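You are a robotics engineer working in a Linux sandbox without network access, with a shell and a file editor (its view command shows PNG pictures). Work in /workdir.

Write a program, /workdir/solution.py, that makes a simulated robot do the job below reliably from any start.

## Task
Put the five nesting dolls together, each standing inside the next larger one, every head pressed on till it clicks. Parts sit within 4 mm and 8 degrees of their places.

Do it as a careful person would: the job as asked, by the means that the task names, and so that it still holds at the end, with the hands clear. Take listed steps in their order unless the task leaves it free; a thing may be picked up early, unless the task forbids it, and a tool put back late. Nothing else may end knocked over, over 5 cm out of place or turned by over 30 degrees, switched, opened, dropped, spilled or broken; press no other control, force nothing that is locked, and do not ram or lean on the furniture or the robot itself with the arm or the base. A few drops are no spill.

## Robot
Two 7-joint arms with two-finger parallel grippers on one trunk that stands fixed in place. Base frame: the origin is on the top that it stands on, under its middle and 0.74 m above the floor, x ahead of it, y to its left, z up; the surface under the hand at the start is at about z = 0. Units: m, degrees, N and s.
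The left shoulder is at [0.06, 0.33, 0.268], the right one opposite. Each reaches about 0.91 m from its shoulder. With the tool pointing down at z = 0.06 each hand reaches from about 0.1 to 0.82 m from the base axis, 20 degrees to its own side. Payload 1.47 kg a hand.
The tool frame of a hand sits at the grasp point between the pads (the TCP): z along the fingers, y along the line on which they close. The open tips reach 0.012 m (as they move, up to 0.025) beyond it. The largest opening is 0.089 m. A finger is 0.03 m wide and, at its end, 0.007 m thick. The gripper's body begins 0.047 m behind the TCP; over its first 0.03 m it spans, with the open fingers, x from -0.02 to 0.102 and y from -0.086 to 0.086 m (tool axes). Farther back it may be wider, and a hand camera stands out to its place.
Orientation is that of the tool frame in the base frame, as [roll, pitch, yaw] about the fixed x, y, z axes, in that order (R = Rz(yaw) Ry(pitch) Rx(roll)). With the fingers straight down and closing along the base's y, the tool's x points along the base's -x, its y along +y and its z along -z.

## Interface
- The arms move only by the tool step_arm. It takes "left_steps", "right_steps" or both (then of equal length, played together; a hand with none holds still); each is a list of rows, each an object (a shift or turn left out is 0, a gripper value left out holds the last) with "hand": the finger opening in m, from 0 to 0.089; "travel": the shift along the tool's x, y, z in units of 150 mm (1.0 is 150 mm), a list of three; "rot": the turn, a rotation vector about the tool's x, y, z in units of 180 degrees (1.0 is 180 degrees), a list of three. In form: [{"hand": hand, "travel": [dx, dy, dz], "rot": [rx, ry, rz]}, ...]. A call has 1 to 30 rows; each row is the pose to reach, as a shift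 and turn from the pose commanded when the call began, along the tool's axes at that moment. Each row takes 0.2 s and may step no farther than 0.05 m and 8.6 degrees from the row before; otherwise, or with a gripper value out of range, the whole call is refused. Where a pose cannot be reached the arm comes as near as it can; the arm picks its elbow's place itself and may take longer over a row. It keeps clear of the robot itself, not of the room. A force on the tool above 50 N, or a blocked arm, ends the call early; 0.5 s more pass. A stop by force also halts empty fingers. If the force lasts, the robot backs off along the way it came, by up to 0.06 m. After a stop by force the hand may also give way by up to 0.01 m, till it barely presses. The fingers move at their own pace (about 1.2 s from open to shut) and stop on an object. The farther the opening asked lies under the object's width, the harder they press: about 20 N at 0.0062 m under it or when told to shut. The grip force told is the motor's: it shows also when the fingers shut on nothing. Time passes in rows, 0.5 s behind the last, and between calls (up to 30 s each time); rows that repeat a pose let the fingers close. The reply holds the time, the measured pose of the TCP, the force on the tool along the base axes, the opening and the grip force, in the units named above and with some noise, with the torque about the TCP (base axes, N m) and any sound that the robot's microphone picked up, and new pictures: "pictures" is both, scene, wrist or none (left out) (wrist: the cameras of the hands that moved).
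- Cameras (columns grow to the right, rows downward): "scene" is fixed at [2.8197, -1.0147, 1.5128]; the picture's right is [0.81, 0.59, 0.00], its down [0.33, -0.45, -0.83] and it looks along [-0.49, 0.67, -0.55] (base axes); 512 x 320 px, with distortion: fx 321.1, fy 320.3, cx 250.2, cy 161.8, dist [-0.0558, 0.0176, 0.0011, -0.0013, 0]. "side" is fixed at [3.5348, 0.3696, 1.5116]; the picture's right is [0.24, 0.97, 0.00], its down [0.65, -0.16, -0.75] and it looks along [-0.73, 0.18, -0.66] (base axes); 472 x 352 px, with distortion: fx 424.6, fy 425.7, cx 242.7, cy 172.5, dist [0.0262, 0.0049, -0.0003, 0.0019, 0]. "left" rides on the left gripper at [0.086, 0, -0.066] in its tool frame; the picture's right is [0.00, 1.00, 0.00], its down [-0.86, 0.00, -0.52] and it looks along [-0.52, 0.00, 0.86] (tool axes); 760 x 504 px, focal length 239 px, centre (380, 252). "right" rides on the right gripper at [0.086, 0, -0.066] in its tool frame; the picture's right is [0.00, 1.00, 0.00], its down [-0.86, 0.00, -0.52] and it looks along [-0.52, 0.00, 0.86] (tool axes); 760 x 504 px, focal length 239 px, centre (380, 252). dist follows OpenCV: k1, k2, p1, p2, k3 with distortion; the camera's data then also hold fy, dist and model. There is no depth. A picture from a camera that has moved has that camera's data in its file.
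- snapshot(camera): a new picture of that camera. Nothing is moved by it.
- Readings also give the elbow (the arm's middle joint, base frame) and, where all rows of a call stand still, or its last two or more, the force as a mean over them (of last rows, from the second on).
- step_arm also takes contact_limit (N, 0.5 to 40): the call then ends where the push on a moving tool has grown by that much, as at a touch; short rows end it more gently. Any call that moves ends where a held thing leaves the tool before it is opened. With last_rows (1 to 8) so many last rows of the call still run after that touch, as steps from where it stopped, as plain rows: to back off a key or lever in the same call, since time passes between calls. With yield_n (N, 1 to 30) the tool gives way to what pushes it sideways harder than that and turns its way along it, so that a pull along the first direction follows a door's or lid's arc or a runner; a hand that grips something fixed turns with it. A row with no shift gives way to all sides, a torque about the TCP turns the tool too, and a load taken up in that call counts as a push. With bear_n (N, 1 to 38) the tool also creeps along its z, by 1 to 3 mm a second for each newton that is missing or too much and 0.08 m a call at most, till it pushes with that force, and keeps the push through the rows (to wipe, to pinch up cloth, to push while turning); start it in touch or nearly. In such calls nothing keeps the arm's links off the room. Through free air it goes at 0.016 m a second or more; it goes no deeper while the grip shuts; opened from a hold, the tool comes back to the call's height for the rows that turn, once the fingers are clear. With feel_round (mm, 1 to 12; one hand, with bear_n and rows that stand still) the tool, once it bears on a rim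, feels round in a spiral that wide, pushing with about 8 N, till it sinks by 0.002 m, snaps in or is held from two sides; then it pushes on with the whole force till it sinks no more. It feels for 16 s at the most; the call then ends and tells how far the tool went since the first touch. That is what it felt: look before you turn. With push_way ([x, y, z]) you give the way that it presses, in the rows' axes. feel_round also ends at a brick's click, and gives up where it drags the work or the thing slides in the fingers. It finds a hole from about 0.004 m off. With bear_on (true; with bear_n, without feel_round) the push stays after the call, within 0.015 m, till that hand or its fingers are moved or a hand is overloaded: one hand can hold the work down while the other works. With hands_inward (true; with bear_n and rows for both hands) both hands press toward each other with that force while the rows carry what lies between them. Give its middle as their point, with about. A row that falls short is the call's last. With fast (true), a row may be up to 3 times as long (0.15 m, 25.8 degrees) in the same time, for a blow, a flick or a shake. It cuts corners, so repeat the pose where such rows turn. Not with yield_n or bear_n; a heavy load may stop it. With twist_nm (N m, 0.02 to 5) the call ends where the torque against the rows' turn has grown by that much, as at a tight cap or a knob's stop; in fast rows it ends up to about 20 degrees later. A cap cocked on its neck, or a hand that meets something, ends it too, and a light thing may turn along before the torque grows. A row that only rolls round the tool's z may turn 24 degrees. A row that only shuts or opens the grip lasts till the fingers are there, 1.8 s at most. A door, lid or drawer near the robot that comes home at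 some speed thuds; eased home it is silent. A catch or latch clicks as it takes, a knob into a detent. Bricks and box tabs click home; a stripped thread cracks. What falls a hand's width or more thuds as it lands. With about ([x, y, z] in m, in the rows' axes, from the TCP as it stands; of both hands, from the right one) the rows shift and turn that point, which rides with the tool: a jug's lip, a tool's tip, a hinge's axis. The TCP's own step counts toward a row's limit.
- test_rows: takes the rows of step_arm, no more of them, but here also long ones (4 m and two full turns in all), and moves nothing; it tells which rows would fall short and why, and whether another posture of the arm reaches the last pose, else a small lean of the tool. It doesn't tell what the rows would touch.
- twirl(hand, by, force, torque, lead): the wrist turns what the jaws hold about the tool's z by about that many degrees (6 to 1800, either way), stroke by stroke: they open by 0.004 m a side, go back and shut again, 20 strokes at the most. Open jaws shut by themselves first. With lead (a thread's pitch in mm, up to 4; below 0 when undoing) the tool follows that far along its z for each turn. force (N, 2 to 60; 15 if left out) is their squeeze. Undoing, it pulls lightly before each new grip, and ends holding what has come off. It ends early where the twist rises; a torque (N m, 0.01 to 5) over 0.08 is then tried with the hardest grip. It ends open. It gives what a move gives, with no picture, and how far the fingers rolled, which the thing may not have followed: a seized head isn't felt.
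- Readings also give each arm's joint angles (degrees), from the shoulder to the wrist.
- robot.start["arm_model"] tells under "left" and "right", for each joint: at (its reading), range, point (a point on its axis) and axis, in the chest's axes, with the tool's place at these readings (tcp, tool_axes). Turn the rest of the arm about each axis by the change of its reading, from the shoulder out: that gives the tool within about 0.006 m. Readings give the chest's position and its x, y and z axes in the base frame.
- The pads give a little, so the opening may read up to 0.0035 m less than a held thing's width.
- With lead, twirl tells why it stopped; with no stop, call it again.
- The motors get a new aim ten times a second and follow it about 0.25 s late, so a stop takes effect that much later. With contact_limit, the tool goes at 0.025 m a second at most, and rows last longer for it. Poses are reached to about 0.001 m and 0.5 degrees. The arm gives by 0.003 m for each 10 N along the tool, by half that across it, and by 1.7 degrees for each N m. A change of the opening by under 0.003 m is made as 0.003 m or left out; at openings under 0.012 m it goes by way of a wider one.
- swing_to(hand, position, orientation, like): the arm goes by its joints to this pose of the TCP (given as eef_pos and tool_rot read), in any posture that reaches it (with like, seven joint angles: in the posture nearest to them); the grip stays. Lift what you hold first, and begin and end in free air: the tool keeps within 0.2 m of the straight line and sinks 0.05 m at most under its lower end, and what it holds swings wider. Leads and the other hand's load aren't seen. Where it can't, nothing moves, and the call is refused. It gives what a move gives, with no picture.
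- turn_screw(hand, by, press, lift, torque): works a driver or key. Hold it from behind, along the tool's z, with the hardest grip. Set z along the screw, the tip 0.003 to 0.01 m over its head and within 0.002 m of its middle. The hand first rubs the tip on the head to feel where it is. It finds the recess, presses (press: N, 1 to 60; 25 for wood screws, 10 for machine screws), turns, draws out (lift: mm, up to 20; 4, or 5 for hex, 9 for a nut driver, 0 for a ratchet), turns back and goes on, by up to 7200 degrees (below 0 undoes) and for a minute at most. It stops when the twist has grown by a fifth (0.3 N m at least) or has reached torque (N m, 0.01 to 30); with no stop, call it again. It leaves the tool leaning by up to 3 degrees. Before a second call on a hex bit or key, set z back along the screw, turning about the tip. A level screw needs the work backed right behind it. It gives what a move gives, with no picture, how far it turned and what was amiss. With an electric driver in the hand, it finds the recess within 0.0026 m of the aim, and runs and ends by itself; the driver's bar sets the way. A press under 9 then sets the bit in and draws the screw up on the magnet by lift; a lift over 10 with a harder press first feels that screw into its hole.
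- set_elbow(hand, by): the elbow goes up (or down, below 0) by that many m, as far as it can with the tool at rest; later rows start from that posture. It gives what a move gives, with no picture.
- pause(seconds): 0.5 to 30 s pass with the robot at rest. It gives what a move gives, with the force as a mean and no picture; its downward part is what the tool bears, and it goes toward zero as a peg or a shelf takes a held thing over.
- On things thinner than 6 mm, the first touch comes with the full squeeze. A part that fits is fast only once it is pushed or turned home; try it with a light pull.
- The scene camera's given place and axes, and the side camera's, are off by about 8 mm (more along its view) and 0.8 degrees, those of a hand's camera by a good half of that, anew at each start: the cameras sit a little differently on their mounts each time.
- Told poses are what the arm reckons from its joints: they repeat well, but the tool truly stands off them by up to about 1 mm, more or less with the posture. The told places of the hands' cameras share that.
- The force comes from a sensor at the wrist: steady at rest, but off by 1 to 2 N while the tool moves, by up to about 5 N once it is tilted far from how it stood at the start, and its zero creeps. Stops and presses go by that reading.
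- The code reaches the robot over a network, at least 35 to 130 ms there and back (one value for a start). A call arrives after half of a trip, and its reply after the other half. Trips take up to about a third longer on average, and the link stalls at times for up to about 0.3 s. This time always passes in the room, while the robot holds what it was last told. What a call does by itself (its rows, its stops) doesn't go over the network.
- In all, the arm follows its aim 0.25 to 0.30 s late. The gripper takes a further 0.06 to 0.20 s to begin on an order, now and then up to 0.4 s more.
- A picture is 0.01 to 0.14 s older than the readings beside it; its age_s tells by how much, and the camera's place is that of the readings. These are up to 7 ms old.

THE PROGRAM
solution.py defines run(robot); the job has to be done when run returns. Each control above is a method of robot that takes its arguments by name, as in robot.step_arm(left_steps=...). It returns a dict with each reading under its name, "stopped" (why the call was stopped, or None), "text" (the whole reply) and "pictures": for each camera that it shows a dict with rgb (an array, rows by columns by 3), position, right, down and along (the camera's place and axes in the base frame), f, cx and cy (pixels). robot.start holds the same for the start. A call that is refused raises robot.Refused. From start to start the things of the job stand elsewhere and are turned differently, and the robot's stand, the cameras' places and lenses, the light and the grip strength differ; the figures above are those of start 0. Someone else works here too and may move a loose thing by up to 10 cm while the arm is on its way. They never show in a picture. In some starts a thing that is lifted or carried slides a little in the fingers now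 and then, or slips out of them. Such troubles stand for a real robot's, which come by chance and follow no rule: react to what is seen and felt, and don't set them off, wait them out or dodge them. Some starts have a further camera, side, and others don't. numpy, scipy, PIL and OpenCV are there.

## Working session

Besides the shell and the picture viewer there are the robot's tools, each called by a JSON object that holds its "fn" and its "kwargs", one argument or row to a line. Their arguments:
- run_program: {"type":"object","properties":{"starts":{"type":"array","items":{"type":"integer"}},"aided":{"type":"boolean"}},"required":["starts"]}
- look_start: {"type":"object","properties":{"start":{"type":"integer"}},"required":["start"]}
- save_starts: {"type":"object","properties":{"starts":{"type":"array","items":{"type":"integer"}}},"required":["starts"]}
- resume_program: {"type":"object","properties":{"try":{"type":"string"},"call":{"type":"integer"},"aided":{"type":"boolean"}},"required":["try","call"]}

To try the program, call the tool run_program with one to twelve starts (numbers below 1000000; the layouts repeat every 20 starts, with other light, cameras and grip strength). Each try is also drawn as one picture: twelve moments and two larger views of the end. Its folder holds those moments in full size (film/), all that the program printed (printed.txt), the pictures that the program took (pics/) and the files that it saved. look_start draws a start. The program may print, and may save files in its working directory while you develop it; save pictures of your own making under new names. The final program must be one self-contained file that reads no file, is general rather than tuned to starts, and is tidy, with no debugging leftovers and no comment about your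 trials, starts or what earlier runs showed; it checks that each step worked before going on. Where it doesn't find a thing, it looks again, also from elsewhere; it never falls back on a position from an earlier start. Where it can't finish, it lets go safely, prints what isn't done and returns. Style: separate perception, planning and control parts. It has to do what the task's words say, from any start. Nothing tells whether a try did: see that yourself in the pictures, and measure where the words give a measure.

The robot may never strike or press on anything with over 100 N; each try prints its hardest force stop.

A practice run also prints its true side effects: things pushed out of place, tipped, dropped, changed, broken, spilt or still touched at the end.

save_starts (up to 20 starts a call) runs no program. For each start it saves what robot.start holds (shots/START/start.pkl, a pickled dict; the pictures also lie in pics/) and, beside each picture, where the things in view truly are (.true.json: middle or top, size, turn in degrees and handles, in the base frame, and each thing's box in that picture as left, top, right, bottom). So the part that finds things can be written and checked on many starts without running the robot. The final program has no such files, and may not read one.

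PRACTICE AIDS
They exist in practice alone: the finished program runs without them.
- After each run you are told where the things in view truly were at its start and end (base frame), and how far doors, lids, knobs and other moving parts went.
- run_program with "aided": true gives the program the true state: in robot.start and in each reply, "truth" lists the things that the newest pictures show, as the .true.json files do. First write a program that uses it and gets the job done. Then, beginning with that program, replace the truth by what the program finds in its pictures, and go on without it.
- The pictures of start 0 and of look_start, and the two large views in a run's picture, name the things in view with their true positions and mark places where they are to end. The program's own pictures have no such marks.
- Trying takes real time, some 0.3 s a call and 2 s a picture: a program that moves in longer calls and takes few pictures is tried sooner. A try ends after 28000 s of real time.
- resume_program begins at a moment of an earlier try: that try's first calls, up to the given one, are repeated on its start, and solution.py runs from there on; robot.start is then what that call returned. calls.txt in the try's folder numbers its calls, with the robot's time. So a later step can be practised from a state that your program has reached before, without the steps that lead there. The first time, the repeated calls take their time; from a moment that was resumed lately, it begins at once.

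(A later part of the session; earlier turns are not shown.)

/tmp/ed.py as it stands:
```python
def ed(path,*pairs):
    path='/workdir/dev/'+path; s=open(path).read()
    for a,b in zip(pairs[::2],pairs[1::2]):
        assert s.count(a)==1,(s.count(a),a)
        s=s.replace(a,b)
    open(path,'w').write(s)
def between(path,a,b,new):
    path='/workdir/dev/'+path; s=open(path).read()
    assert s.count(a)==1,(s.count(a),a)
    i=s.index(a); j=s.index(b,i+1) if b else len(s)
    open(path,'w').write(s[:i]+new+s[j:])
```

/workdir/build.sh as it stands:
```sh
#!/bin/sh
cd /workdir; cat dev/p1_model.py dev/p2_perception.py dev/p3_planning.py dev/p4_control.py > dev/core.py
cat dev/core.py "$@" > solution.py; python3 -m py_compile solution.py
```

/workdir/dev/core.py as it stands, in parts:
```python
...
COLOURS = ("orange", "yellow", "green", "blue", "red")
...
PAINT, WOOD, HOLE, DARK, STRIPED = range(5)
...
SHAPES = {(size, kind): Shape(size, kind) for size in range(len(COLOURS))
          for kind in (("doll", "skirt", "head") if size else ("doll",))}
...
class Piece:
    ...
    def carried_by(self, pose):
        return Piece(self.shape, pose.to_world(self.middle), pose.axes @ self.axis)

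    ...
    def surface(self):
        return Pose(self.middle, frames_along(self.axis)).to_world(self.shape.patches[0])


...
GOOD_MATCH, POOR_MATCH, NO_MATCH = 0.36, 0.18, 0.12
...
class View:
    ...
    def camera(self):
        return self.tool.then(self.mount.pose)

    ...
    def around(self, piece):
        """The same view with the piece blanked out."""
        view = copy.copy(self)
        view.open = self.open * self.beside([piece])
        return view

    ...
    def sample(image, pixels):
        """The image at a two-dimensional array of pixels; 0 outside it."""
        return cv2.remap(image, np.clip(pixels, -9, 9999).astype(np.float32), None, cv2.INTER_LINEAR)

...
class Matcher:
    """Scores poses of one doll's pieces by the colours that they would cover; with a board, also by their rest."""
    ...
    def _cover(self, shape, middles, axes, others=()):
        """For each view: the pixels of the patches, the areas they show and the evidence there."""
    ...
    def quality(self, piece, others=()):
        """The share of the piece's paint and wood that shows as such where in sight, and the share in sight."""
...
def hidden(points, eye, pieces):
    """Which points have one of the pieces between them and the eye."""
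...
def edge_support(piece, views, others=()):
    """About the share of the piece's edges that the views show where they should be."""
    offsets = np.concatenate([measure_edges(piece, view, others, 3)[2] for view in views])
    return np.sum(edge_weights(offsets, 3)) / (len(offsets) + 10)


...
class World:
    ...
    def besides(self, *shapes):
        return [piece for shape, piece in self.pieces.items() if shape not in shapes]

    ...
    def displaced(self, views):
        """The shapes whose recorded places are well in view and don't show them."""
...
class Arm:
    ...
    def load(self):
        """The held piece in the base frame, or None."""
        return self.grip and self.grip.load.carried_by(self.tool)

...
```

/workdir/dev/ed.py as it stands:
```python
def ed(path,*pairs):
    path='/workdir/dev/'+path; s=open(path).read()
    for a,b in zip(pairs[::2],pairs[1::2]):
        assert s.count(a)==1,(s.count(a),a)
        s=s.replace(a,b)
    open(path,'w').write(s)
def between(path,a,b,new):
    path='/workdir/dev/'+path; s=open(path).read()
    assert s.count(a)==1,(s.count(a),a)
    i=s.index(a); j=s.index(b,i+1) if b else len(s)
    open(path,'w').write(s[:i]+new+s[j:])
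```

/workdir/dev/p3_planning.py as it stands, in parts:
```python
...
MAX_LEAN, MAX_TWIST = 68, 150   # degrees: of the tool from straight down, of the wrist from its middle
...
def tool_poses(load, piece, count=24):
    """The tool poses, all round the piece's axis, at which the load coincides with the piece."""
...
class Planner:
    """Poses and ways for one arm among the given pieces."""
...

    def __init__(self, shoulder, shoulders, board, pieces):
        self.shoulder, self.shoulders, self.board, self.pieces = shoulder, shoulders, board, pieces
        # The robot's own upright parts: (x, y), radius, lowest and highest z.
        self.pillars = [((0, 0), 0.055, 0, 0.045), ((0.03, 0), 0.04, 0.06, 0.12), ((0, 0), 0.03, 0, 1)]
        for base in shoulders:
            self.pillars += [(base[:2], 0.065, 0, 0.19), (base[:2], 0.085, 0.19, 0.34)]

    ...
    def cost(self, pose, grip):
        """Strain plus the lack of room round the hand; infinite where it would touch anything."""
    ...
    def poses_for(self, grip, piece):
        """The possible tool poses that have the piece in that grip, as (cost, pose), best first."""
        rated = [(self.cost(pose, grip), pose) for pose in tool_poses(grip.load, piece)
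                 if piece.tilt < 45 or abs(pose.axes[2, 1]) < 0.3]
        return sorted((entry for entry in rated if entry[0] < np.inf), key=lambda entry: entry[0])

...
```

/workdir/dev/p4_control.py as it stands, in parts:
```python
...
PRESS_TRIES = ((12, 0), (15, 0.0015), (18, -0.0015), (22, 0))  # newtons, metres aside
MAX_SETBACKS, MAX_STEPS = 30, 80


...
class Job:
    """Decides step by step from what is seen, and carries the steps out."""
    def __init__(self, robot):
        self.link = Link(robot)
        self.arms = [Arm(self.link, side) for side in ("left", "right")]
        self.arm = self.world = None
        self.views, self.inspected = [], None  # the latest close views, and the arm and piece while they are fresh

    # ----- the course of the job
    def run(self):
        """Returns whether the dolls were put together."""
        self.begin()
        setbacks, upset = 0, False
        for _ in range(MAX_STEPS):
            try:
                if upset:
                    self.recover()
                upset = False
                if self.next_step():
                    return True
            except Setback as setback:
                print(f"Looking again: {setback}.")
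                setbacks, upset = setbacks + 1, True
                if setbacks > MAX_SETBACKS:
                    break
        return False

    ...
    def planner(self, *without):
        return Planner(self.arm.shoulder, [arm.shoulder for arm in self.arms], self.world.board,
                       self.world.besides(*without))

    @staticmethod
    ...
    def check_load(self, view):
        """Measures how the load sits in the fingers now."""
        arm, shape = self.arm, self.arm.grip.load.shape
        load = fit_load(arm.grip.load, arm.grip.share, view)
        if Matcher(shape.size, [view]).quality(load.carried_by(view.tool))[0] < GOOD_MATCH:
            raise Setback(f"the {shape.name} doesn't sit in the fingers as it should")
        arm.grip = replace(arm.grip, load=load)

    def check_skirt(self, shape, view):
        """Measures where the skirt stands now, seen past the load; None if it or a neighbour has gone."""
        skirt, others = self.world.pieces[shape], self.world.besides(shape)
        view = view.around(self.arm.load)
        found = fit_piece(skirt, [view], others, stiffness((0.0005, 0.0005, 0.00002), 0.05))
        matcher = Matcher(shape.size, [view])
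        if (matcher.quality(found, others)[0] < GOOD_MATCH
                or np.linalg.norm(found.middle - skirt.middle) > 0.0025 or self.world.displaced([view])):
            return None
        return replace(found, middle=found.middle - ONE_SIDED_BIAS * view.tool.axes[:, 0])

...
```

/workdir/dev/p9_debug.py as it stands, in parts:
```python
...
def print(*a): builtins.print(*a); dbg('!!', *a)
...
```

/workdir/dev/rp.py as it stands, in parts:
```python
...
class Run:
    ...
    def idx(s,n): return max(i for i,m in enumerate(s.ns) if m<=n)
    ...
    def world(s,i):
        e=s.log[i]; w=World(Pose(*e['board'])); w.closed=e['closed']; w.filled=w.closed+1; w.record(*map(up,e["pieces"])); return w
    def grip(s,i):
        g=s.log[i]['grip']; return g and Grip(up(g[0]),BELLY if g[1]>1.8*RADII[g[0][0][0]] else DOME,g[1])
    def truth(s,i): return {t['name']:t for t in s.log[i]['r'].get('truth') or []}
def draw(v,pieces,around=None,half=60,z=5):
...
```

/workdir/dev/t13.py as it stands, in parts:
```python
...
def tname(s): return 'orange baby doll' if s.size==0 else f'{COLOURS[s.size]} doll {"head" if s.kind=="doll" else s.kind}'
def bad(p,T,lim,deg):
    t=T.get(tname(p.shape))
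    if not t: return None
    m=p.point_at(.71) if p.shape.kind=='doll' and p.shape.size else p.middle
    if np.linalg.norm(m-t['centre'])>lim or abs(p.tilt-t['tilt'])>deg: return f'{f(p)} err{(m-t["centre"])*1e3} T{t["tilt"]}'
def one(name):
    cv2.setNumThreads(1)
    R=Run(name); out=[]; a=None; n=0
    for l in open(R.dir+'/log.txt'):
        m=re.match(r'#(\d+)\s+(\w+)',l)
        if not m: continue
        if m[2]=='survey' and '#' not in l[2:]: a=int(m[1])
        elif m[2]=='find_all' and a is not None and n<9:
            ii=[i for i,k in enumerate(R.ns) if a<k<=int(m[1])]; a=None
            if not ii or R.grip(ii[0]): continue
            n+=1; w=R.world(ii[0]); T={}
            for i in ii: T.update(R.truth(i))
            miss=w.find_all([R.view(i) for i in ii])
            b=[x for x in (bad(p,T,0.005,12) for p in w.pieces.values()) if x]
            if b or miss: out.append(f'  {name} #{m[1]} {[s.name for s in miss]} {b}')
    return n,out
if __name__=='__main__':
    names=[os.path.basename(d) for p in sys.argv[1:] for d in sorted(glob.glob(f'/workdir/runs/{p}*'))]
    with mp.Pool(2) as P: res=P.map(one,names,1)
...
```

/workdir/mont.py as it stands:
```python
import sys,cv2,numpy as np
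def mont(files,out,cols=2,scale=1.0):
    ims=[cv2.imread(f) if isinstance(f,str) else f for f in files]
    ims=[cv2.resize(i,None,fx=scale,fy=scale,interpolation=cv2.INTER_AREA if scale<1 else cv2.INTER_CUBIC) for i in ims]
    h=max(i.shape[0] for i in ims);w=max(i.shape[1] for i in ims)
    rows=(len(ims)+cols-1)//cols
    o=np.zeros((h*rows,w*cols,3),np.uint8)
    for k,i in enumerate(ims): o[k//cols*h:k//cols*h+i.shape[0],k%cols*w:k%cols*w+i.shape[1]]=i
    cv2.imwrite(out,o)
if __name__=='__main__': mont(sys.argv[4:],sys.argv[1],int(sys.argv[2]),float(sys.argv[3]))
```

View /workdir/v/b.png

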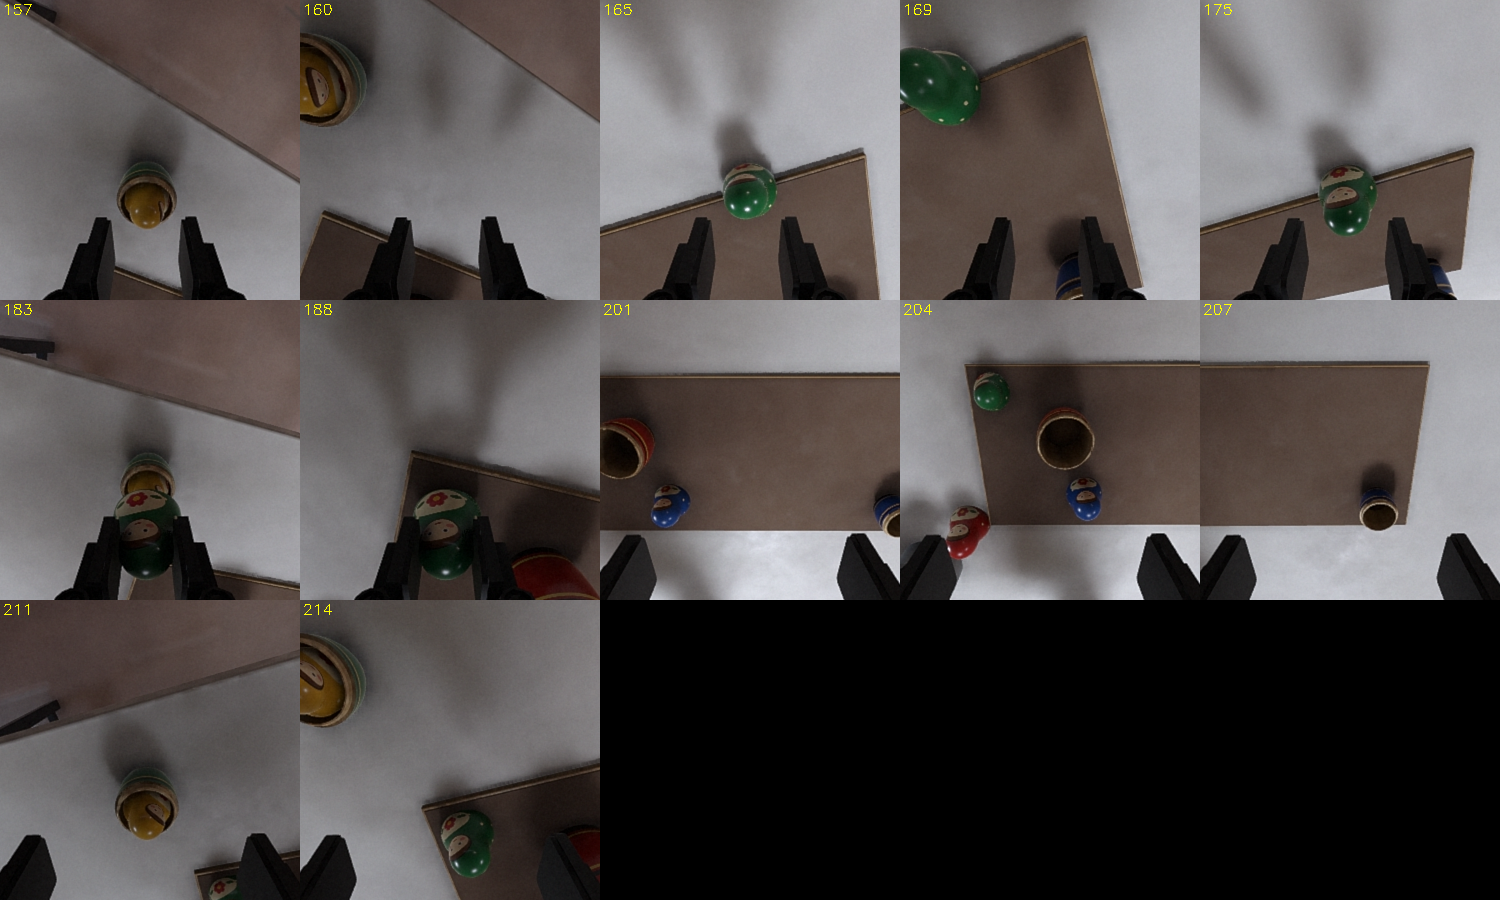

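{"fn": "run_program", "kwargs": {
  "starts": [919509,464424],
  "aided": true
}}

```text
start 919509: the program ran to its end; ended at 725 s after 529 calls; force stops 0; side effects: none; picture: runs/022_start919509/film.png
truly, at the start (base frame, m): red doll skirt middle [0.499, 0.035, 0.036], turned 158.0 degrees; blue doll skirt middle [0.194, -0.067, 0.029], turned 45.0 degrees; green doll skirt middle [0.677, 0.193, 0.017], turned -32.0 degrees; yellow doll skirt middle [0.379, -0.048, 0.02], turned 3.0 degrees; orange baby doll middle [0.343, -0.081, 0.022], turned 97.0 degrees; yellow doll head middle [0.407, -0.13, 0.011], turned 30.0 degrees; green doll head middle [0.203, -0.168, 0.024], turned 145.0 degrees; blue doll head middle [0.431, 0.086, 0.034], turned 62.0 degrees; red doll head middle [0.549, 0.13, 0.043], turned 145.0 degrees; brown work board middle [0.378, 0.032, 0.004], turned 45.0 degrees
truly, at the end (base frame, m): red doll skirt middle [0.499, 0.035, 0.036], turned 158.0 degrees; blue doll skirt middle [0.194, -0.067, 0.029], turned 45.0 degrees; green doll skirt middle [0.677, 0.193, 0.017], turned -32.0 degrees; yellow doll skirt middle [0.522, 0.209, 0.02], turned 33.0 degrees; yellow doll head middle [0.522, 0.209, 0.041], turned 90.0 degrees; green doll head middle [0.202, -0.169, 0.024], turned 145.0 degrees; blue doll head middle [0.431, 0.086, 0.034], turned 62.0 degrees; red doll head middle [0.549, 0.13, 0.043], turned 145.0 degrees; brown work board middle [0.378, 0.032, 0.004], turned 45.0 degrees
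Looking again: the yellow doll doesn't sit in the fingers as it should.
Looking again: the yellow doll doesn't sit in the fingers as it should.
Looking again: the yellow doll doesn't sit in the fingers as it should.
Not done: the green doll isn't filled and closed, the blue doll isn't filled and closed, the red doll isn't filled and closed.

start 464424: the program ran to its end; ended at 518 s after 363 calls; force stops 0; side effects: none; picture: runs/022_start464424/film.png
truly, at the start (base frame, m): red doll skirt middle [0.321, 0.013, 0.036], turned 79.0 degrees; blue doll skirt middle [0.491, -0.301, 0.029], turned 135.0 degrees; green doll skirt middle [0.348, 0.216, 0.017], turned 155.0 degrees; yellow doll skirt middle [0.467, -0.146, 0.02], turned -77.0 degrees; orange baby doll middle [0.383, -0.045, 0.022], turned 169.0 degrees; yellow doll head middle [0.594, -0.28, 0.019], turned 22.0 degrees; green doll head middle [0.592, -0.151, 0.026], turned 133.0 degrees; blue doll head middle [0.279, -0.074, 0.034], turned 145.0 degrees; red doll head middle [0.119, 0.006, 0.036], turned 145.0 degrees; brown work board middle [0.392, -0.117, 0.004], turned 135.0 degrees
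truly, at the end (base frame, m): red doll skirt middle [0.321, 0.013, 0.036], turned 80.0 degrees; blue doll skirt middle [0.322, 0.013, 0.033], turned -165.0 degrees; green doll skirt middle [0.323, 0.014, 0.032], turned 155.0 degrees; yellow doll skirt middle [0.322, 0.014, 0.032], turned -47.0 degrees; orange baby doll middle [0.322, 0.014, 0.038], turned -172.0 degrees; yellow doll head middle [0.322, 0.014, 0.053], turned 75.0 degrees; green doll head middle [0.323, 0.014, 0.064], turned 165.0 degrees; blue doll head middle [0.322, 0.013, 0.078], turned 164.0 degrees; red doll head middle [0.321, 0.013, 0.095], turned -166.0 degrees; brown work board middle [0.392, -0.117, 0.004], turned 135.0 degrees
Looking again: the green head doesn't sit in the fingers as it should.
All five dolls are nested and every head has clicked on.
```

```bash
cd /workdir && cat > dev/t15.py <<'E'
"""Margins of the held-piece, target and skirt checks in the logged runs."""
from t13 import *
def parts(p,v,others=()):
    m=Matcher.__new__(Matcher); m.size,m.views,m.cup,m.board=p.shape.size,[v],None,None; m.evidence=[np.zeros((2,2,5),np.float32)]
    q,sh=m.quality(p,others)
    mat=p.shape.patches[2]
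    for view,px,shown,_ in m._cover(p.shape,p.middle[None],p.axis[None]):
        c=shown*(mat<=WOOD)*~hidden(p.surface(),v.camera.at,others)*v.sample(v.open,px); c=c/max(c.sum(),1e-9)
        return dict(q=float(q),sh=float(sh),wood=float((c*v.sample(v.wood,px)).sum()),plain=float((c*v.sample(v.plain,px)).sum()),
            other=float((c*v.sample(sum(v.paints)-v.paints[p.shape.size],px)).sum()),es=float(edge_support(p,[v],others)))
def one(name):
    cv2.setNumThreads(1); R=Run(name); out=[]
    ev={}
    for l in open(R.dir+'/log.txt'):
        m=re.match(r'#(\d+)\s+(check_skirt -> (\w+) skirt|pick (\w+) (\w+))',l)
        if m and m[3]: ev[int(m[1])]=('skirt',SHAPES[COLOURS.index(m[3]),'skirt'])
        elif m:
            nx=[n for n in R.ns if n>int(m[1])]
            if nx: ev[nx[0]]=('target',SHAPES[COLOURS.index(m[4]),m[5]])
    for i in range(10,len(R.log)):
        g=R.grip(i); n=R.ns[i]
        if not g and n not in ev: continue
        v=R.view(i); w=R.world(i); T=R.truth(i)
        if g:
            L=g.load.carried_by(v.tool)
            if tname(L.shape) in T and not bad(L,T,0.003,6): out.append(dict(parts(L,v),k='load',run=name,n=n,s=L.shape.name))
        if n in ev and ev[n][1] in w.pieces:
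            k,s=ev[n]; p=w.pieces[s]
            if tname(s) in T and not bad(p,T,0.003,12): out.append(dict(parts(p,v.around(L) if g else v,w.besides(s)),k=k,run=name,n=n,s=s.name))
    return out
if __name__=='__main__':
    names=[os.path.basename(d) for p in sys.argv[1:] for d in sorted(glob.glob(f'/workdir/runs/{p}*'))]
    with mp.Pool(2) as P: res=sum(P.map(one,names,1),[])
    pickle.dump(res,open('/tmp/t15.pkl','wb'))
    for k in ('load','skirt','target'):
        rr=sorted((r for r in res if r['k']==k),key=lambda r:r['q']); print(k,len(rr),'q pct',np.percentile([r['q']*100 for r in rr],[0,1,5,25,50]),'es pct',np.percentile([r['es']*100 for r in rr],[0,1,5,25,50]))
        for r in rr[:12]: print('   ',r['run'],r['n'],r['s'],*(f'{a} {r[a]:.2f}' for a in ('q','sh','wood','plain','other','es')))
E
time ./py dev/t15.py 012 013 015 016 017 020 022
```

```text
load 731 q pct [30.6 38.8 46.7 66.7 86.1] es pct [ 2.  12.2 25.5 38.5 46.3]
    022_start919509 518 yellow doll q 0.31 sh 0.85 wood 0.41 plain 0.12 other 0.11 es 0.37
    022_start919509 422 yellow doll q 0.31 sh 0.86 wood 0.46 plain 0.11 other 0.07 es 0.36
    022_start919509 470 yellow doll q 0.33 sh 0.86 wood 0.42 plain 0.12 other 0.08 es 0.59
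    015_start61 293 yellow head q 0.34 sh 0.86 wood 0.52 plain 0.02 other 0.03 es 0.52
    022_start919509 522 yellow doll q 0.34 sh 0.85 wood 0.42 plain 0.09 other 0.12 es 0.42
    022_start464424 155 green head q 0.35 sh 0.91 wood 0.20 plain 0.19 other 0.09 es 0.37
    022_start464424 207 green head q 0.38 sh 0.91 wood 0.20 plain 0.18 other 0.10 es 0.36
    022_start919509 426 yellow doll q 0.39 sh 0.86 wood 0.38 plain 0.11 other 0.09 es 0.39
    012_start48 66 orange doll q 0.39 sh 0.95 wood 0.00 plain 0.23 other 0.17 es 0.20
    022_start919509 474 yellow doll q 0.40 sh 0.86 wood 0.35 plain 0.13 other 0.09 es 0.65
    012_start45 190 green head q 0.40 sh 0.93 wood 0.12 plain 0.32 other 0.06 es 0.40
    017_start85 170 green head q 0.40 sh 0.92 wood 0.19 plain 0.23 other 0.08 es 0.31
skirt 660 q pct [33.2 51.8 59.  68.2 73.4] es pct [ 8.2 16.3 24.7 34.  39.3]
    016_start69 455 red skirt q 0.33 sh 0.44 wood 0.15 plain 0.43 other 0.19 es 0.08
    016_start69 453 red skirt q 0.36 sh 0.49 wood 0.19 plain 0.43 other 0.19 es 0.14
    022_start464424 350 red skirt q 0.48 sh 0.52 wood 0.10 plain 0.20 other 0.31 es 0.29
    015_start61 775 red skirt q 0.49 sh 0.55 wood 0.10 plain 0.22 other 0.28 es 0.27
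    015_start61 686 blue skirt q 0.49 sh 0.57 wood 0.23 plain 0.45 other 0.01 es 0.11
    022_start464424 317 red skirt q 0.51 sh 0.82 wood 0.46 plain 0.15 other 0.34 es 0.32
    016_start61 857 red skirt q 0.51 sh 0.53 wood 0.12 plain 0.17 other 0.32 es 0.25
    022_start464424 315 red skirt q 0.52 sh 0.81 wood 0.46 plain 0.15 other 0.33 es 0.39
    012_start46 310 red skirt q 0.53 sh 0.54 wood 0.15 plain 0.33 other 0.14 es 0.18
    022_start464424 285 blue skirt q 0.53 sh 0.59 wood 0.20 plain 0.44 other 0.00 es 0.14
    015_start61 773 red skirt q 0.54 sh 0.80 wood 0.44 plain 0.23 other 0.23 es 0.38
    012_start48 197 green skirt q 0.54 sh 0.58 wood 0.30 plain 0.45 other 0.00 es 0.29
target 499 q pct [42.3 53.7 58.  73.5 87.6] es pct [25.5 29.3 37.5 46.9 52.6]
    016_start75 337 blue head q 0.42 sh 1.00 wood 0.11 plain 0.36 other 0.11 es 0.51
    016_start75 367 blue head q 0.51 sh 1.00 wood 0.08 plain 0.31 other 0.10 es 0.47
    016_start78 304 green head q 0.52 sh 1.00 wood 0.18 plain 0.24 other 0.05 es 0.31
    022_start464424 308 blue doll q 0.53 sh 1.00 wood 0.12 plain 0.28 other 0.08 es 0.44
    016_start78 261 green head q 0.54 sh 1.00 wood 0.17 plain 0.24 other 0.05 es 0.26
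    022_start464424 230 green doll q 0.54 sh 1.00 wood 0.14 plain 0.26 other 0.05 es 0.60
    016_start78 347 green head q 0.54 sh 1.00 wood 0.18 plain 0.21 other 0.06 es 0.35
    012_start50 328 blue head q 0.55 sh 1.00 wood 0.14 plain 0.21 other 0.10 es 0.54
    016_start69 411 blue doll q 0.56 sh 1.00 wood 0.12 plain 0.25 other 0.07 es 0.52
    022_start464424 264 blue head q 0.56 sh 1.00 wood 0.13 plain 0.18 other 0.10 es 0.61
    015_start67 468 red head q 0.56 sh 1.00 wood 0.20 plain 0.14 other 0.10 es 0.59
    012_start44 179 green doll q 0.56 sh 1.00 wood 0.16 plain 0.23 other 0.05 es 0.57
real	0m40.775s
user	1m18.363s
sys	0m0.864s
```

```bash
cd /workdir && grep -l "doesn't sit" runs/*/printed.txt; cat runs/0{12,13,15,16,17,18,19,20,21}*/printed.txt | sed 's/orange\|yellow\|green\|blue\|red/X/g' | sort | uniq -c | sort -rn | head -20; cat > /tmp/f.py <<'E'
import sys; sys.path.insert(0,'/workdir/dev')
from rp import *
ims=[]
for run,n,size in (('016_start69',453,4),('016_start69',455,4),('022_start464424',350,4),('015_start61',686,3)):
    R=Run(run); i=R.idx(n); v=R.view(i); p=R.world(i).pieces[SHAPES[size,'skirt']]
    ims.append(draw(v,[p],p.middle,80,3))
mont(ims,'/workdir/v/b.png',4)
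E
./py /tmp/f.py; ./lg 016_start69 445 475 | cut -c1-200
```

```text
runs/015_start61/printed.txt
runs/021_start464424/printed.txt
runs/021_start919509/printed.txt
runs/022_start464424/printed.txt
runs/022_start919509/printed.txt
     68 All five dolls are nested and every head has clicked on.
     56 Looking again: the X head slipped out of the fingers.
     49 Looking again: the X doll slipped out of the fingers.
     31 Looking again: the X doll doesn't sit in the fingers as it should.
     28 Looking again: the X head doesn't stay where it was seen.
     12 Looking again: not found: X doll, X skirt.
     11 Looking again: not found: X doll, X skirt, X head.
      8 Looking again: things have moved round the X head.
      4 Looking again: the arm was stopped on its way.
      3 Not done: the X doll isn't filled and closed, the X doll isn't filled and closed, the X doll isn't filled and closed.
      3 Looking again: the X skirt slipped out of the fingers.
      3   File "solution.py", line 1924, in g
      3     r = f(self, *a, **k)
      2 Not done: the X doll isn't filled and closed, the X doll isn't filled and closed.
      2 Looking again: the X head doesn't sit in the fingers as it should.
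      1 Traceback (most recent call last):
      1 Looking again: things have moved round the X skirt.
      1 Looking again: things have moved round the X doll.
      1 Looking again: the doll didn't go down into the X skirt.
      1 Looking again: the arm has no way to a pose.
#447 press_on red skirt
#451 check_load -> grip(p0 foot[0.5 0. 55.1]) red head[498.4 36.3 152.6] t0.2 (err[-0.6 -0.7 0.6] T0)
#451 check_skirt -> red skirt[498.2 35.2 35.4] t0.0 (err[-0.8 0.2 -0.6] T0)
#453 check_load -> grip(p0 foot[0.5 0.1 55.2]) red head[498. 35.3 103.6] t0.3 (err[-1. -0.7 0.6] T0)
#453 check_skirt -> red skirt[498.4 36.2 35.4] t0.0 (err[-0.6 1.2 -0.6] T0)
#455 check_load -> grip(p0 foot[0.5 0. 55.1]) red head[498.8 35.9 102.3] t0.2 (err[-1.2 -0.1 0.3] T0)
#455 check_skirt -> red skirt[498.5 36.1 35.4] t0.0 (err[-0.5 1.1 -0.6] T0)
#457 t649.2 [0.4998, 0.0349, 0.116] F [-0.2, 0.4, 1.3] w 0.0416 26.0 stopped in row 19 (left hand): the force on the tool changed by as much as was asked; the ['heard: snap'] [33, 18, 0, 112, 0, 48, 4
#457 release
#459 inspect red doll
#465 find_one -> red doll[499. 35.8 68.9] t0.0 (err[-1. 0.8 -0.3] T0)
!! All five dolls are nested and every head has clicked on.
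real 962 cpu 76 pictures 99
```

View /workdir/v/b.png

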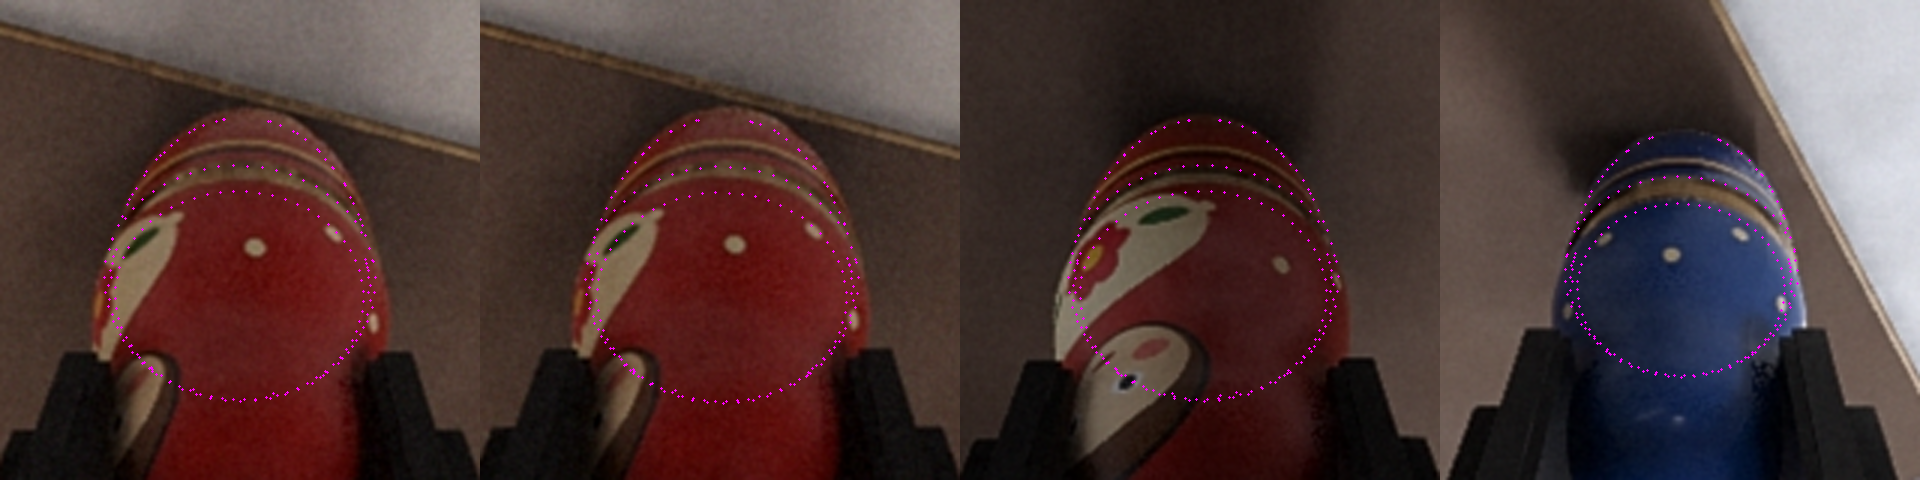

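```bash
cd /workdir && cat > /tmp/g.py <<'E'
import sys; sys.path.insert(0,'/workdir/dev')
from ed import *
ed('p4_control.py',
'''quality(load.carried_by(view.tool))[0] < GOOD_MATCH:''','''quality(load.carried_by(view.tool))[0] < POOR_MATCH:''',
'''        matcher = Matcher(shape.size, [view])
        if (matcher.quality(found, others)[0] < GOOD_MATCH
                or np.linalg.norm(found.middle - skirt.middle) > 0.0025 or self.world.displaced([view])):
''','''        quality, share = Matcher(shape.size, [view]).quality(found, others)
        if (quality < share * GOOD_MATCH or np.linalg.norm(found.middle - skirt.middle) > 0.0025
                or self.world.displaced([view])):
''',
'''MAX_SETBACKS, MAX_STEPS = 30, 80
''','''RETRY_TWISTS = (0, 0, 70, -70, 120, -120)  # after repeated setbacks the hand comes from other sides
MAX_SETBACKS, MAX_STEPS = 30, 80
''',
'''        self.arm = self.world = None
''','''        self.arm = self.world = None
        self.setbacks = []  # for each setback so far, how many dolls were closed by then
''',
'''        setbacks, upset = 0, False
''','''        upset = False
''',
'''                setbacks, upset = setbacks + 1, True
                if setbacks > MAX_SETBACKS:
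''','''                self.setbacks.append(self.world.closed)
                upset = True
                if len(self.setbacks) > MAX_SETBACKS:
''',
'''        return Planner(self.arm.shoulder, [arm.shoulder for arm in self.arms], self.world.board,
                       self.world.besides(*without))
''','''        twist = RETRY_TWISTS[self.setbacks.count(self.world.closed) % len(RETRY_TWISTS)]
        return Planner(self.arm.shoulder, [arm.shoulder for arm in self.arms], self.world.board,
                       self.world.besides(*without), twist)
''')
ed('p3_planning.py',
'''    def __init__(self, shoulder, shoulders, board, pieces):
        self.shoulder, self.shoulders, self.board, self.pieces = shoulder, shoulders, board, pieces
''','''    def __init__(self, shoulder, shoulders, board, pieces, favoured_twist=0):
        self.shoulder, self.shoulders, self.board, self.pieces = shoulder, shoulders, board, pieces
        self.favoured_twist = favoured_twist
''',
'''        rated = [(self.cost(pose, grip), pose) for pose in tool_poses(grip.load, piece)
                 if piece.tilt < 45 or abs(pose.axes[2, 1]) < 0.3]
''','''        rated = [(self.cost(pose, grip) - self.twist(pose) * self.favoured_twist / MAX_TWIST ** 2, pose)
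                 for pose in tool_poses(grip.load, piece) if piece.tilt < 45 or abs(pose.axes[2, 1]) < 0.3]
''')
E
./py /tmp/g.py; cat > dev/p12_twist.py <<'E'

# ---- development only: exercise every twist without waiting for setbacks
def _planner(self, *without):
    twist = (70, -70, 120, -120, 0)[(self.world.closed + int(abs(self.link.robot.start['left_eef_pos'][0]) * 1e4)) % 4]
    return Planner(self.arm.shoulder, [arm.shoulder for arm in self.arms], self.world.board, self.world.besides(*without), twist)
Job.planner = _planner
E
./build.sh dev/p9_debug.py dev/p12_twist.py
```

```text
(no output)
```

{"fn": "run_program", "kwargs": {
  "starts": [919509,464424,7,13,0,19],
  "aided": true
}}

```text
start 919509: the program ran to its end; ended at 507 s after 336 calls; force stops 0; side effects: none; picture: runs/023_start919509/film.png
truly, at the start (base frame, m): red doll skirt middle [0.499, 0.035, 0.036], turned 158.0 degrees; blue doll skirt middle [0.194, -0.067, 0.029], turned 45.0 degrees; green doll skirt middle [0.677, 0.193, 0.017], turned -32.0 degrees; yellow doll skirt middle [0.379, -0.048, 0.02], turned 3.0 degrees; orange baby doll middle [0.343, -0.081, 0.022], turned 97.0 degrees; yellow doll head middle [0.407, -0.13, 0.011], turned 30.0 degrees; green doll head middle [0.203, -0.168, 0.024], turned 145.0 degrees; blue doll head middle [0.431, 0.086, 0.034], turned 62.0 degrees; red doll head middle [0.549, 0.13, 0.043], turned 145.0 degrees; brown work board middle [0.378, 0.032, 0.004], turned 45.0 degrees
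truly, at the end (base frame, m): red doll skirt middle [0.498, 0.036, 0.036], turned 157.0 degrees; blue doll skirt middle [0.498, 0.037, 0.033], turned 75.0 degrees; green doll head middle [0.498, 0.038, 0.064], turned -179.0 degrees; blue doll head middle [0.498, 0.037, 0.078], turned 46.0 degrees; red doll head middle [0.498, 0.036, 0.095], turned 130.0 degrees; brown work board middle [0.378, 0.032, 0.004], turned 45.0 degrees
All five dolls are nested and every head has clicked on.

start 464424: the program ran to its end; ended at 448 s after 308 calls; force stops 0; side effects: none; picture: runs/023_start464424/film.png
truly, at the start (base frame, m): red doll skirt middle [0.321, 0.013, 0.036], turned 79.0 degrees; blue doll skirt middle [0.491, -0.301, 0.029], turned 135.0 degrees; green doll skirt middle [0.348, 0.216, 0.017], turned 155.0 degrees; yellow doll skirt middle [0.467, -0.146, 0.02], turned -77.0 degrees; orange baby doll middle [0.383, -0.045, 0.022], turned 169.0 degrees; yellow doll head middle [0.594, -0.28, 0.019], turned 22.0 degrees; green doll head middle [0.592, -0.151, 0.026], turned 133.0 degrees; blue doll head middle [0.279, -0.074, 0.034], turned 145.0 degrees; red doll head middle [0.119, 0.006, 0.036], turned 145.0 degrees; brown work board middle [0.392, -0.117, 0.004], turned 135.0 degrees
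truly, at the end (base frame, m): red doll skirt middle [0.323, 0.012, 0.036], turned 83.0 degrees; blue doll skirt middle [0.323, 0.013, 0.033], turned -173.0 degrees; green doll skirt middle [0.323, 0.014, 0.032], turned 148.0 degrees; yellow doll skirt middle [0.323, 0.014, 0.032], turned -59.0 degrees; orange baby doll middle [0.323, 0.013, 0.038], turned 175.0 degrees; yellow doll head middle [0.323, 0.014, 0.053], turned 68.0 degrees; green doll head middle [0.323, 0.014, 0.064], turned 156.0 degrees; blue doll head middle [0.323, 0.013, 0.078], turned 152.0 degrees; red doll head middle [0.323, 0.012, 0.095], turned 119.0 degrees; brown work board middle [0.392, -0.117, 0.004], turned 135.0 degrees
All five dolls are nested and every head has clicked on.

start 7: the program ran to its end; ended at 663 s after 440 calls; force stops 0; side effects: none; picture: runs/023_start7/film.png
truly, at the start (base frame, m): red doll skirt middle [0.316, 0.049, 0.036], turned -17.0 degrees; blue doll skirt middle [0.395, -0.15, 0.029], turned 32.0 degrees; green doll skirt middle [0.202, 0.224, 0.024], turned -100.0 degrees; yellow doll skirt middle [0.261, -0.004, 0.02], turned -156.0 degrees; orange baby doll middle [0.302, 0.174, 0.009], turned 138.0 degrees; yellow doll head middle [0.439, -0.033, 0.021], turned -133.0 degrees; green doll head middle [0.339, -0.096, 0.027], turned 10.0 degrees; blue doll head middle [0.198, 0.076, 0.034], turned 67.0 degrees; red doll head middle [0.06, 0.191, 0.036], turned -126.0 degrees; brown work board middle [0.286, -0.011, 0.004], turned 135.0 degrees
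truly, at the end (base frame, m): red doll skirt middle [0.316, 0.048, 0.036], turned -16.0 degrees; blue doll skirt middle [0.316, 0.049, 0.033], turned 63.0 degrees; green doll skirt middle [0.317, 0.049, 0.032], turned -139.0 degrees; yellow doll skirt middle [0.317, 0.049, 0.032], turned -165.0 degrees; orange baby doll middle [0.317, 0.049, 0.038], turned 108.0 degrees; yellow doll head middle [0.317, 0.049, 0.053], turned -112.0 degrees; green doll head middle [0.317, 0.049, 0.064], turned 31.0 degrees; blue doll head middle [0.316, 0.049, 0.078], turned 53.0 degrees; red doll head middle [0.316, 0.048, 0.095], turned 165.0 degrees; brown work board middle [0.286, -0.011, 0.004], turned 135.0 degrees
Looking again: the orange doll slipped out of the fingers.
Looking again: the red head slipped out of the fingers.
All five dolls are nested and every head has clicked on.

start 13: the program ran to its end; ended at 504 s after 330 calls; force stops 0; side effects: none; picture: runs/023_start13/film.png
truly, at the start (base frame, m): red doll skirt middle [0.403, -0.092, 0.036], turned 171.0 degrees; blue doll skirt middle [0.491, -0.301, 0.029], turned 135.0 degrees; green doll skirt middle [0.285, 0.15, 0.021], turned -10.0 degrees; yellow doll skirt middle [0.549, -0.161, 0.02], turned 23.0 degrees; orange baby doll middle [0.477, -0.143, 0.022], turned -136.0 degrees; yellow doll head middle [0.44, -0.207, 0.021], turned -128.0 degrees; green doll head middle [0.553, -0.252, 0.027], turned -29.0 degrees; blue doll head middle [0.373, 0.049, 0.034], turned -60.0 degrees; red doll head middle [0.249, 0.035, 0.043], turned 107.0 degrees; brown work board middle [0.392, -0.117, 0.004], turned 135.0 degrees
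truly, at the end (base frame, m): red doll skirt middle [0.403, -0.092, 0.036], turned 171.0 degrees; blue doll skirt middle [0.403, -0.092, 0.033], turned 165.0 degrees; green doll skirt middle [0.403, -0.093, 0.032], turned 74.0 degrees; yellow doll skirt middle [0.403, -0.093, 0.032], turned 38.0 degrees; orange baby doll middle [0.404, -0.093, 0.038], turned -135.0 degrees; yellow doll head middle [0.403, -0.093, 0.053], turned -113.0 degrees; green doll head middle [0.403, -0.093, 0.064], turned -15.0 degrees; blue doll head middle [0.403, -0.092, 0.078], turned -74.0 degrees; red doll head middle [0.403, -0.092, 0.095], turned 87.0 degrees; brown work board middle [0.392, -0.117, 0.004], turned 135.0 degrees
All five dolls are nested and every head has clicked on.

start 0: the program ran to its end; ended at 497 s after 329 calls; force stops 0; side effects: none; picture: runs/023_start0/film.png
truly, at the start (base frame, m): red doll skirt middle [0.424, -0.115, 0.036], turned -128.0 degrees; blue doll skirt middle [0.515, -0.23, 0.029], turned 115.0 degrees; green doll skirt middle [0.17, 0.17, 0.017], turned -95.0 degrees; yellow doll skirt middle [0.466, 0.003, 0.014], turned 140.0 degrees; orange baby doll middle [0.323, 0.084, 0.022], turned 115.0 degrees; yellow doll head middle [0.363, -0.079, 0.021], turned 29.0 degrees; green doll head middle [0.55, -0.129, 0.027], turned 40.0 degrees; blue doll head middle [0.27, -0.007, 0.034], turned -84.0 degrees; red doll head middle [0.109, 0.052, 0.04], turned -61.0 degrees; brown work board middle [0.357, -0.081, 0.004], turned 135.0 degrees
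truly, at the end (base frame, m): red doll skirt middle [0.424, -0.115, 0.036], turned -128.0 degrees; blue doll skirt middle [0.423, -0.115, 0.033], turned 145.0 degrees; green doll skirt middle [0.423, -0.115, 0.032], turned -126.0 degrees; yellow doll skirt middle [0.423, -0.115, 0.032], turned 149.0 degrees; orange baby doll middle [0.422, -0.115, 0.038], turned 105.0 degrees; yellow doll head middle [0.423, -0.115, 0.053], turned 28.0 degrees; green doll head middle [0.423, -0.115, 0.064], turned 70.0 degrees; blue doll head middle [0.423, -0.115, 0.078], turned -98.0 degrees; red doll head middle [0.424, -0.115, 0.095], turned 0.0 degrees; brown work board middle [0.357, -0.081, 0.004], turned 135.0 degrees
All five dolls are nested and every head has clicked on.

start 19: the program ran to its end; ended at 542 s after 352 calls; force stops 0; side effects: none; picture: runs/023_start19/film.png
truly, at the start (base frame, m): red doll skirt middle [0.289, 0.096, 0.036], turned 154.0 degrees; blue doll skirt middle [0.555, -0.128, 0.029], turned -87.0 degrees; green doll skirt middle [0.071, 0.058, 0.017], turned 104.0 degrees; yellow doll skirt middle [0.525, -0.23, 0.02], turned 2.0 degrees; orange baby doll middle [0.402, -0.115, 0.022], turned -50.0 degrees; yellow doll head middle [0.58, -0.209, 0.021], turned 148.0 degrees; green doll head middle [0.298, -0.013, 0.027], turned -113.0 degrees; blue doll head middle [0.397, -0.018, 0.034], turned -73.0 degrees; red doll head middle [0.198, 0.066, 0.043], turned 130.0 degrees; brown work board middle [0.357, -0.081, 0.004], turned 135.0 degrees
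truly, at the end (base frame, m): red doll skirt middle [0.288, 0.096, 0.036], turned 153.0 degrees; blue doll skirt middle [0.288, 0.098, 0.033], turned 15.0 degrees; green doll skirt middle [0.288, 0.097, 0.032], turned 104.0 degrees; yellow doll skirt middle [0.289, 0.097, 0.032], turned 62.0 degrees; orange baby doll middle [0.289, 0.098, 0.038], turned -1.0 degrees; yellow doll head middle [0.289, 0.097, 0.053], turned -150.0 degrees; green doll head middle [0.288, 0.097, 0.064], turned -98.0 degrees; blue doll head middle [0.288, 0.098, 0.078], turned -45.0 degrees; red doll head middle [0.288, 0.096, 0.095], turned 114.0 degrees; brown work board middle [0.357, -0.081, 0.004], turned 135.0 degrees
All five dolls are nested and every head has clicked on.
```

```bash
cd /workdir; for r in runs/023*; do echo $r: snaps $(grep -c "heard: snap" $r/log.txt) stops $(grep -c "stopped in row" $r/log.txt) displaced $(grep -c displaced $r/log.txt) none $(grep -c -- "-> None" $r/log.txt) short $(grep -c "test:" $r/log.txt); grep " pick " $r/log.txt | sed 's/.*\] h\([-0-9]*\) l.*/\1/' | tr '\n' ' '; echo; done; grep -h "stopped in row" runs/023_start464424/log.txt | cut -c1-90; ./py dev/t15.py 023 | awk '/pct/{n=0} n++<4'; ./build.sh; awk 'length>120' solution.py; diff dev/final_v2.py solution.py
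```

```text
runs/023_start0: snaps 4 stops 4 displaced 0 none 0 short 0
43 -15 -30 165 135 -45 -60 75 43 
runs/023_start13: snaps 4 stops 5 displaced 1 none 0 short 0
150 135 -55 -105 -105 135 120 -60 -15 
runs/023_start19: snaps 4 stops 7 displaced 0 none 0 short 0
-90 -105 60 75 120 -45 -0 -30 135 -165 
runs/023_start464424: snaps 4 stops 4 displaced 0 none 0 short 0
165 119 -90 -90 135 120 -60 15 
runs/023_start7: snaps 4 stops 7 displaced 0 none 0 short 0
48 133 -45 -75 105 135 105 -0 -0 150 150 -150 
runs/023_start919509: snaps 4 stops 6 displaced 0 none 0 short 0
60 -54 60 -165 164 60 45 -135 -90 
#93      t145.0 [0.4676, -0.1451, 0.0643] F [0.2, 0.7, 1.3] w 0.02 27.0 stopped in row 18 
#160      t239.1 [0.3474, 0.2186, 0.0718] F [-0.3, -0.5, 1.7] w 0.0269 26.8 stopped in row
#230      t337.0 [0.4922, -0.2991, 0.0959] F [0.3, -1.2, 1.3] w 0.0352 27.1 stopped in row
#295      t426.2 [0.3208, 0.0131, 0.1157] F [-0.6, -0.8, 1.0] w 0.0416 25.5 stopped in row
load 103 q pct [47.1 47.9 53.2 68.9 87.6] es pct [ 5.7 17.3 23.4 32.  41.5]
    023_start13 185 green head q 0.47 sh 0.90 wood 0.20 plain 0.21 other 0.06 es 0.34
    023_start13 183 green head q 0.48 sh 0.90 wood 0.14 plain 0.24 other 0.09 es 0.21
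    023_start0 114 yellow head q 0.50 sh 0.85 wood 0.34 plain 0.07 other 0.06 es 0.29
skirt 97 q pct [42.5 43.3 53.9 66.9 74. ] es pct [13.1 14.1 24.6 33.2 39.6]
    023_start464424 228 blue skirt q 0.42 sh 0.57 wood 0.17 plain 0.46 other 0.00 es 0.14
    023_start19 338 red skirt q 0.43 sh 0.52 wood 0.04 plain 0.18 other 0.34 es 0.20
    023_start19 272 blue skirt q 0.46 sh 0.54 wood 0.24 plain 0.54 other 0.00 es 0.13
target 57 q pct [58.8 59.2 61.7 73.3 84.8] es pct [27.4 31.1 36.5 45.3 52.3]
    023_start13 176 green head q 0.59 sh 1.00 wood 0.27 plain 0.08 other 0.06 es 0.56
    023_start0 108 yellow head q 0.60 sh 0.91 wood 0.32 plain 0.05 other 0.04 es 0.45
    023_start7 379 red head q 0.62 sh 1.00 wood 0.10 plain 0.25 other 0.03 es 0.56
1136c1136
<     def __init__(self, shoulder, shoulders, board, pieces):
---
>     def __init__(self, shoulder, shoulders, board, pieces, favoured_twist=0):
1137a1138
>         self.favoured_twist = favoured_twist
1185,1186c1186,1187
<         rated = [(self.cost(pose, grip), pose) for pose in tool_poses(grip.load, piece)
<                  if piece.tilt < 45 or abs(pose.axes[2, 1]) < 0.3]
---
>         rated = [(self.cost(pose, grip) - self.twist(pose) * self.favoured_twist / MAX_TWIST ** 2, pose)
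>                  for pose in tool_poses(grip.load, piece) if piece.tilt < 45 or abs(pose.axes[2, 1]) < 0.3]
1379a1381
> RETRY_TWISTS = (0, 0, 70, -70, 120, -120)  # after repeated setbacks the hand comes from other sides
1530a1533
>         self.setbacks = []  # for each setback so far, how many dolls were closed by then
1538c1541
<         setbacks, upset = 0, False
---
>         upset = False
1548,1549c1551,1553
<                 setbacks, upset = setbacks + 1, True
<                 if setbacks > MAX_SETBACKS:
---
>                 self.setbacks.append(self.world.closed)
>                 upset = True
>                 if len(self.setbacks) > MAX_SETBACKS:
1640a1645
>         twist = RETRY_TWISTS[self.setbacks.count(self.world.closed) % len(RETRY_TWISTS)]
1642c1647
<                        self.world.besides(*without))
---
>                        self.world.besides(*without), twist)
1811c1816
<         if Matcher(shape.size, [view]).quality(load.carried_by(view.tool))[0] < GOOD_MATCH:
---
>         if Matcher(shape.size, [view]).quality(load.carried_by(view.tool))[0] < POOR_MATCH:
1820,1822c1825,1827
<         matcher = Matcher(shape.size, [view])
<         if (matcher.quality(found, others)[0] < GOOD_MATCH
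<                 or np.linalg.norm(found.middle - skirt.middle) > 0.0025 or self.world.displaced([view])):
---
>         quality, share = Matcher(shape.size, [view]).quality(found, others)
>         if (quality < share * GOOD_MATCH or np.linalg.norm(found.middle - skirt.middle) > 0.0025
>                 or self.world.displaced([view])):
```

{"fn": "run_program", "kwargs": {
  "starts": [919509,464424]
}}

```text
start 919509: the program ran to its end; ended at 556 s after 393 calls; force stops 0; side effects: none; picture: runs/024_start919509/film.png
truly, at the start (base frame, m): red doll skirt middle [0.499, 0.035, 0.036], turned 158.0 degrees; blue doll skirt middle [0.194, -0.067, 0.029], turned 45.0 degrees; green doll skirt middle [0.677, 0.193, 0.017], turned -32.0 degrees; yellow doll skirt middle [0.379, -0.048, 0.02], turned 3.0 degrees; orange baby doll middle [0.343, -0.081, 0.022], turned 97.0 degrees; yellow doll head middle [0.407, -0.13, 0.011], turned 30.0 degrees; green doll head middle [0.203, -0.168, 0.024], turned 145.0 degrees; blue doll head middle [0.431, 0.086, 0.034], turned 62.0 degrees; red doll head middle [0.549, 0.13, 0.043], turned 145.0 degrees; brown work board middle [0.378, 0.032, 0.004], turned 45.0 degrees
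truly, at the end (base frame, m): red doll skirt middle [0.499, 0.036, 0.036], turned 160.0 degrees; blue doll skirt middle [0.499, 0.035, 0.033], turned 92.0 degrees; green doll head middle [0.5, 0.035, 0.064], turned -150.0 degrees; blue doll head middle [0.499, 0.035, 0.078], turned 64.0 degrees; red doll head middle [0.499, 0.036, 0.095], turned 133.0 degrees; brown work board middle [0.378, 0.032, 0.004], turned 45.0 degrees
All five dolls are nested and every head has clicked on.

start 464424: the program ran to its end; ended at 453 s after 319 calls; force stops 0; side effects: none; picture: runs/024_start464424/film.png
truly, at the start (base frame, m): red doll skirt middle [0.321, 0.013, 0.036], turned 79.0 degrees; blue doll skirt middle [0.491, -0.301, 0.029], turned 135.0 degrees; green doll skirt middle [0.348, 0.216, 0.017], turned 155.0 degrees; yellow doll skirt middle [0.467, -0.146, 0.02], turned -77.0 degrees; orange baby doll middle [0.383, -0.045, 0.022], turned 169.0 degrees; yellow doll head middle [0.594, -0.28, 0.019], turned 22.0 degrees; green doll head middle [0.592, -0.151, 0.026], turned 133.0 degrees; blue doll head middle [0.279, -0.074, 0.034], turned 145.0 degrees; red doll head middle [0.119, 0.006, 0.036], turned 145.0 degrees; brown work board middle [0.392, -0.117, 0.004], turned 135.0 degrees
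truly, at the end (base frame, m): red doll skirt middle [0.321, 0.013, 0.036], turned 80.0 degrees; blue doll skirt middle [0.321, 0.014, 0.033], turned -165.0 degrees; green doll skirt middle [0.322, 0.015, 0.032], turned 154.0 degrees; yellow doll skirt middle [0.322, 0.016, 0.032], turned -49.0 degrees; orange baby doll middle [0.322, 0.015, 0.038], turned -176.0 degrees; yellow doll head middle [0.322, 0.016, 0.053], turned 74.0 degrees; green doll head middle [0.322, 0.015, 0.064], turned 173.0 degrees; blue doll head middle [0.321, 0.014, 0.078], turned 165.0 degrees; red doll head middle [0.321, 0.013, 0.095], turned -165.0 degrees; brown work board middle [0.392, -0.117, 0.004], turned 135.0 degrees
All five dolls are nested and every head has clicked on.
```

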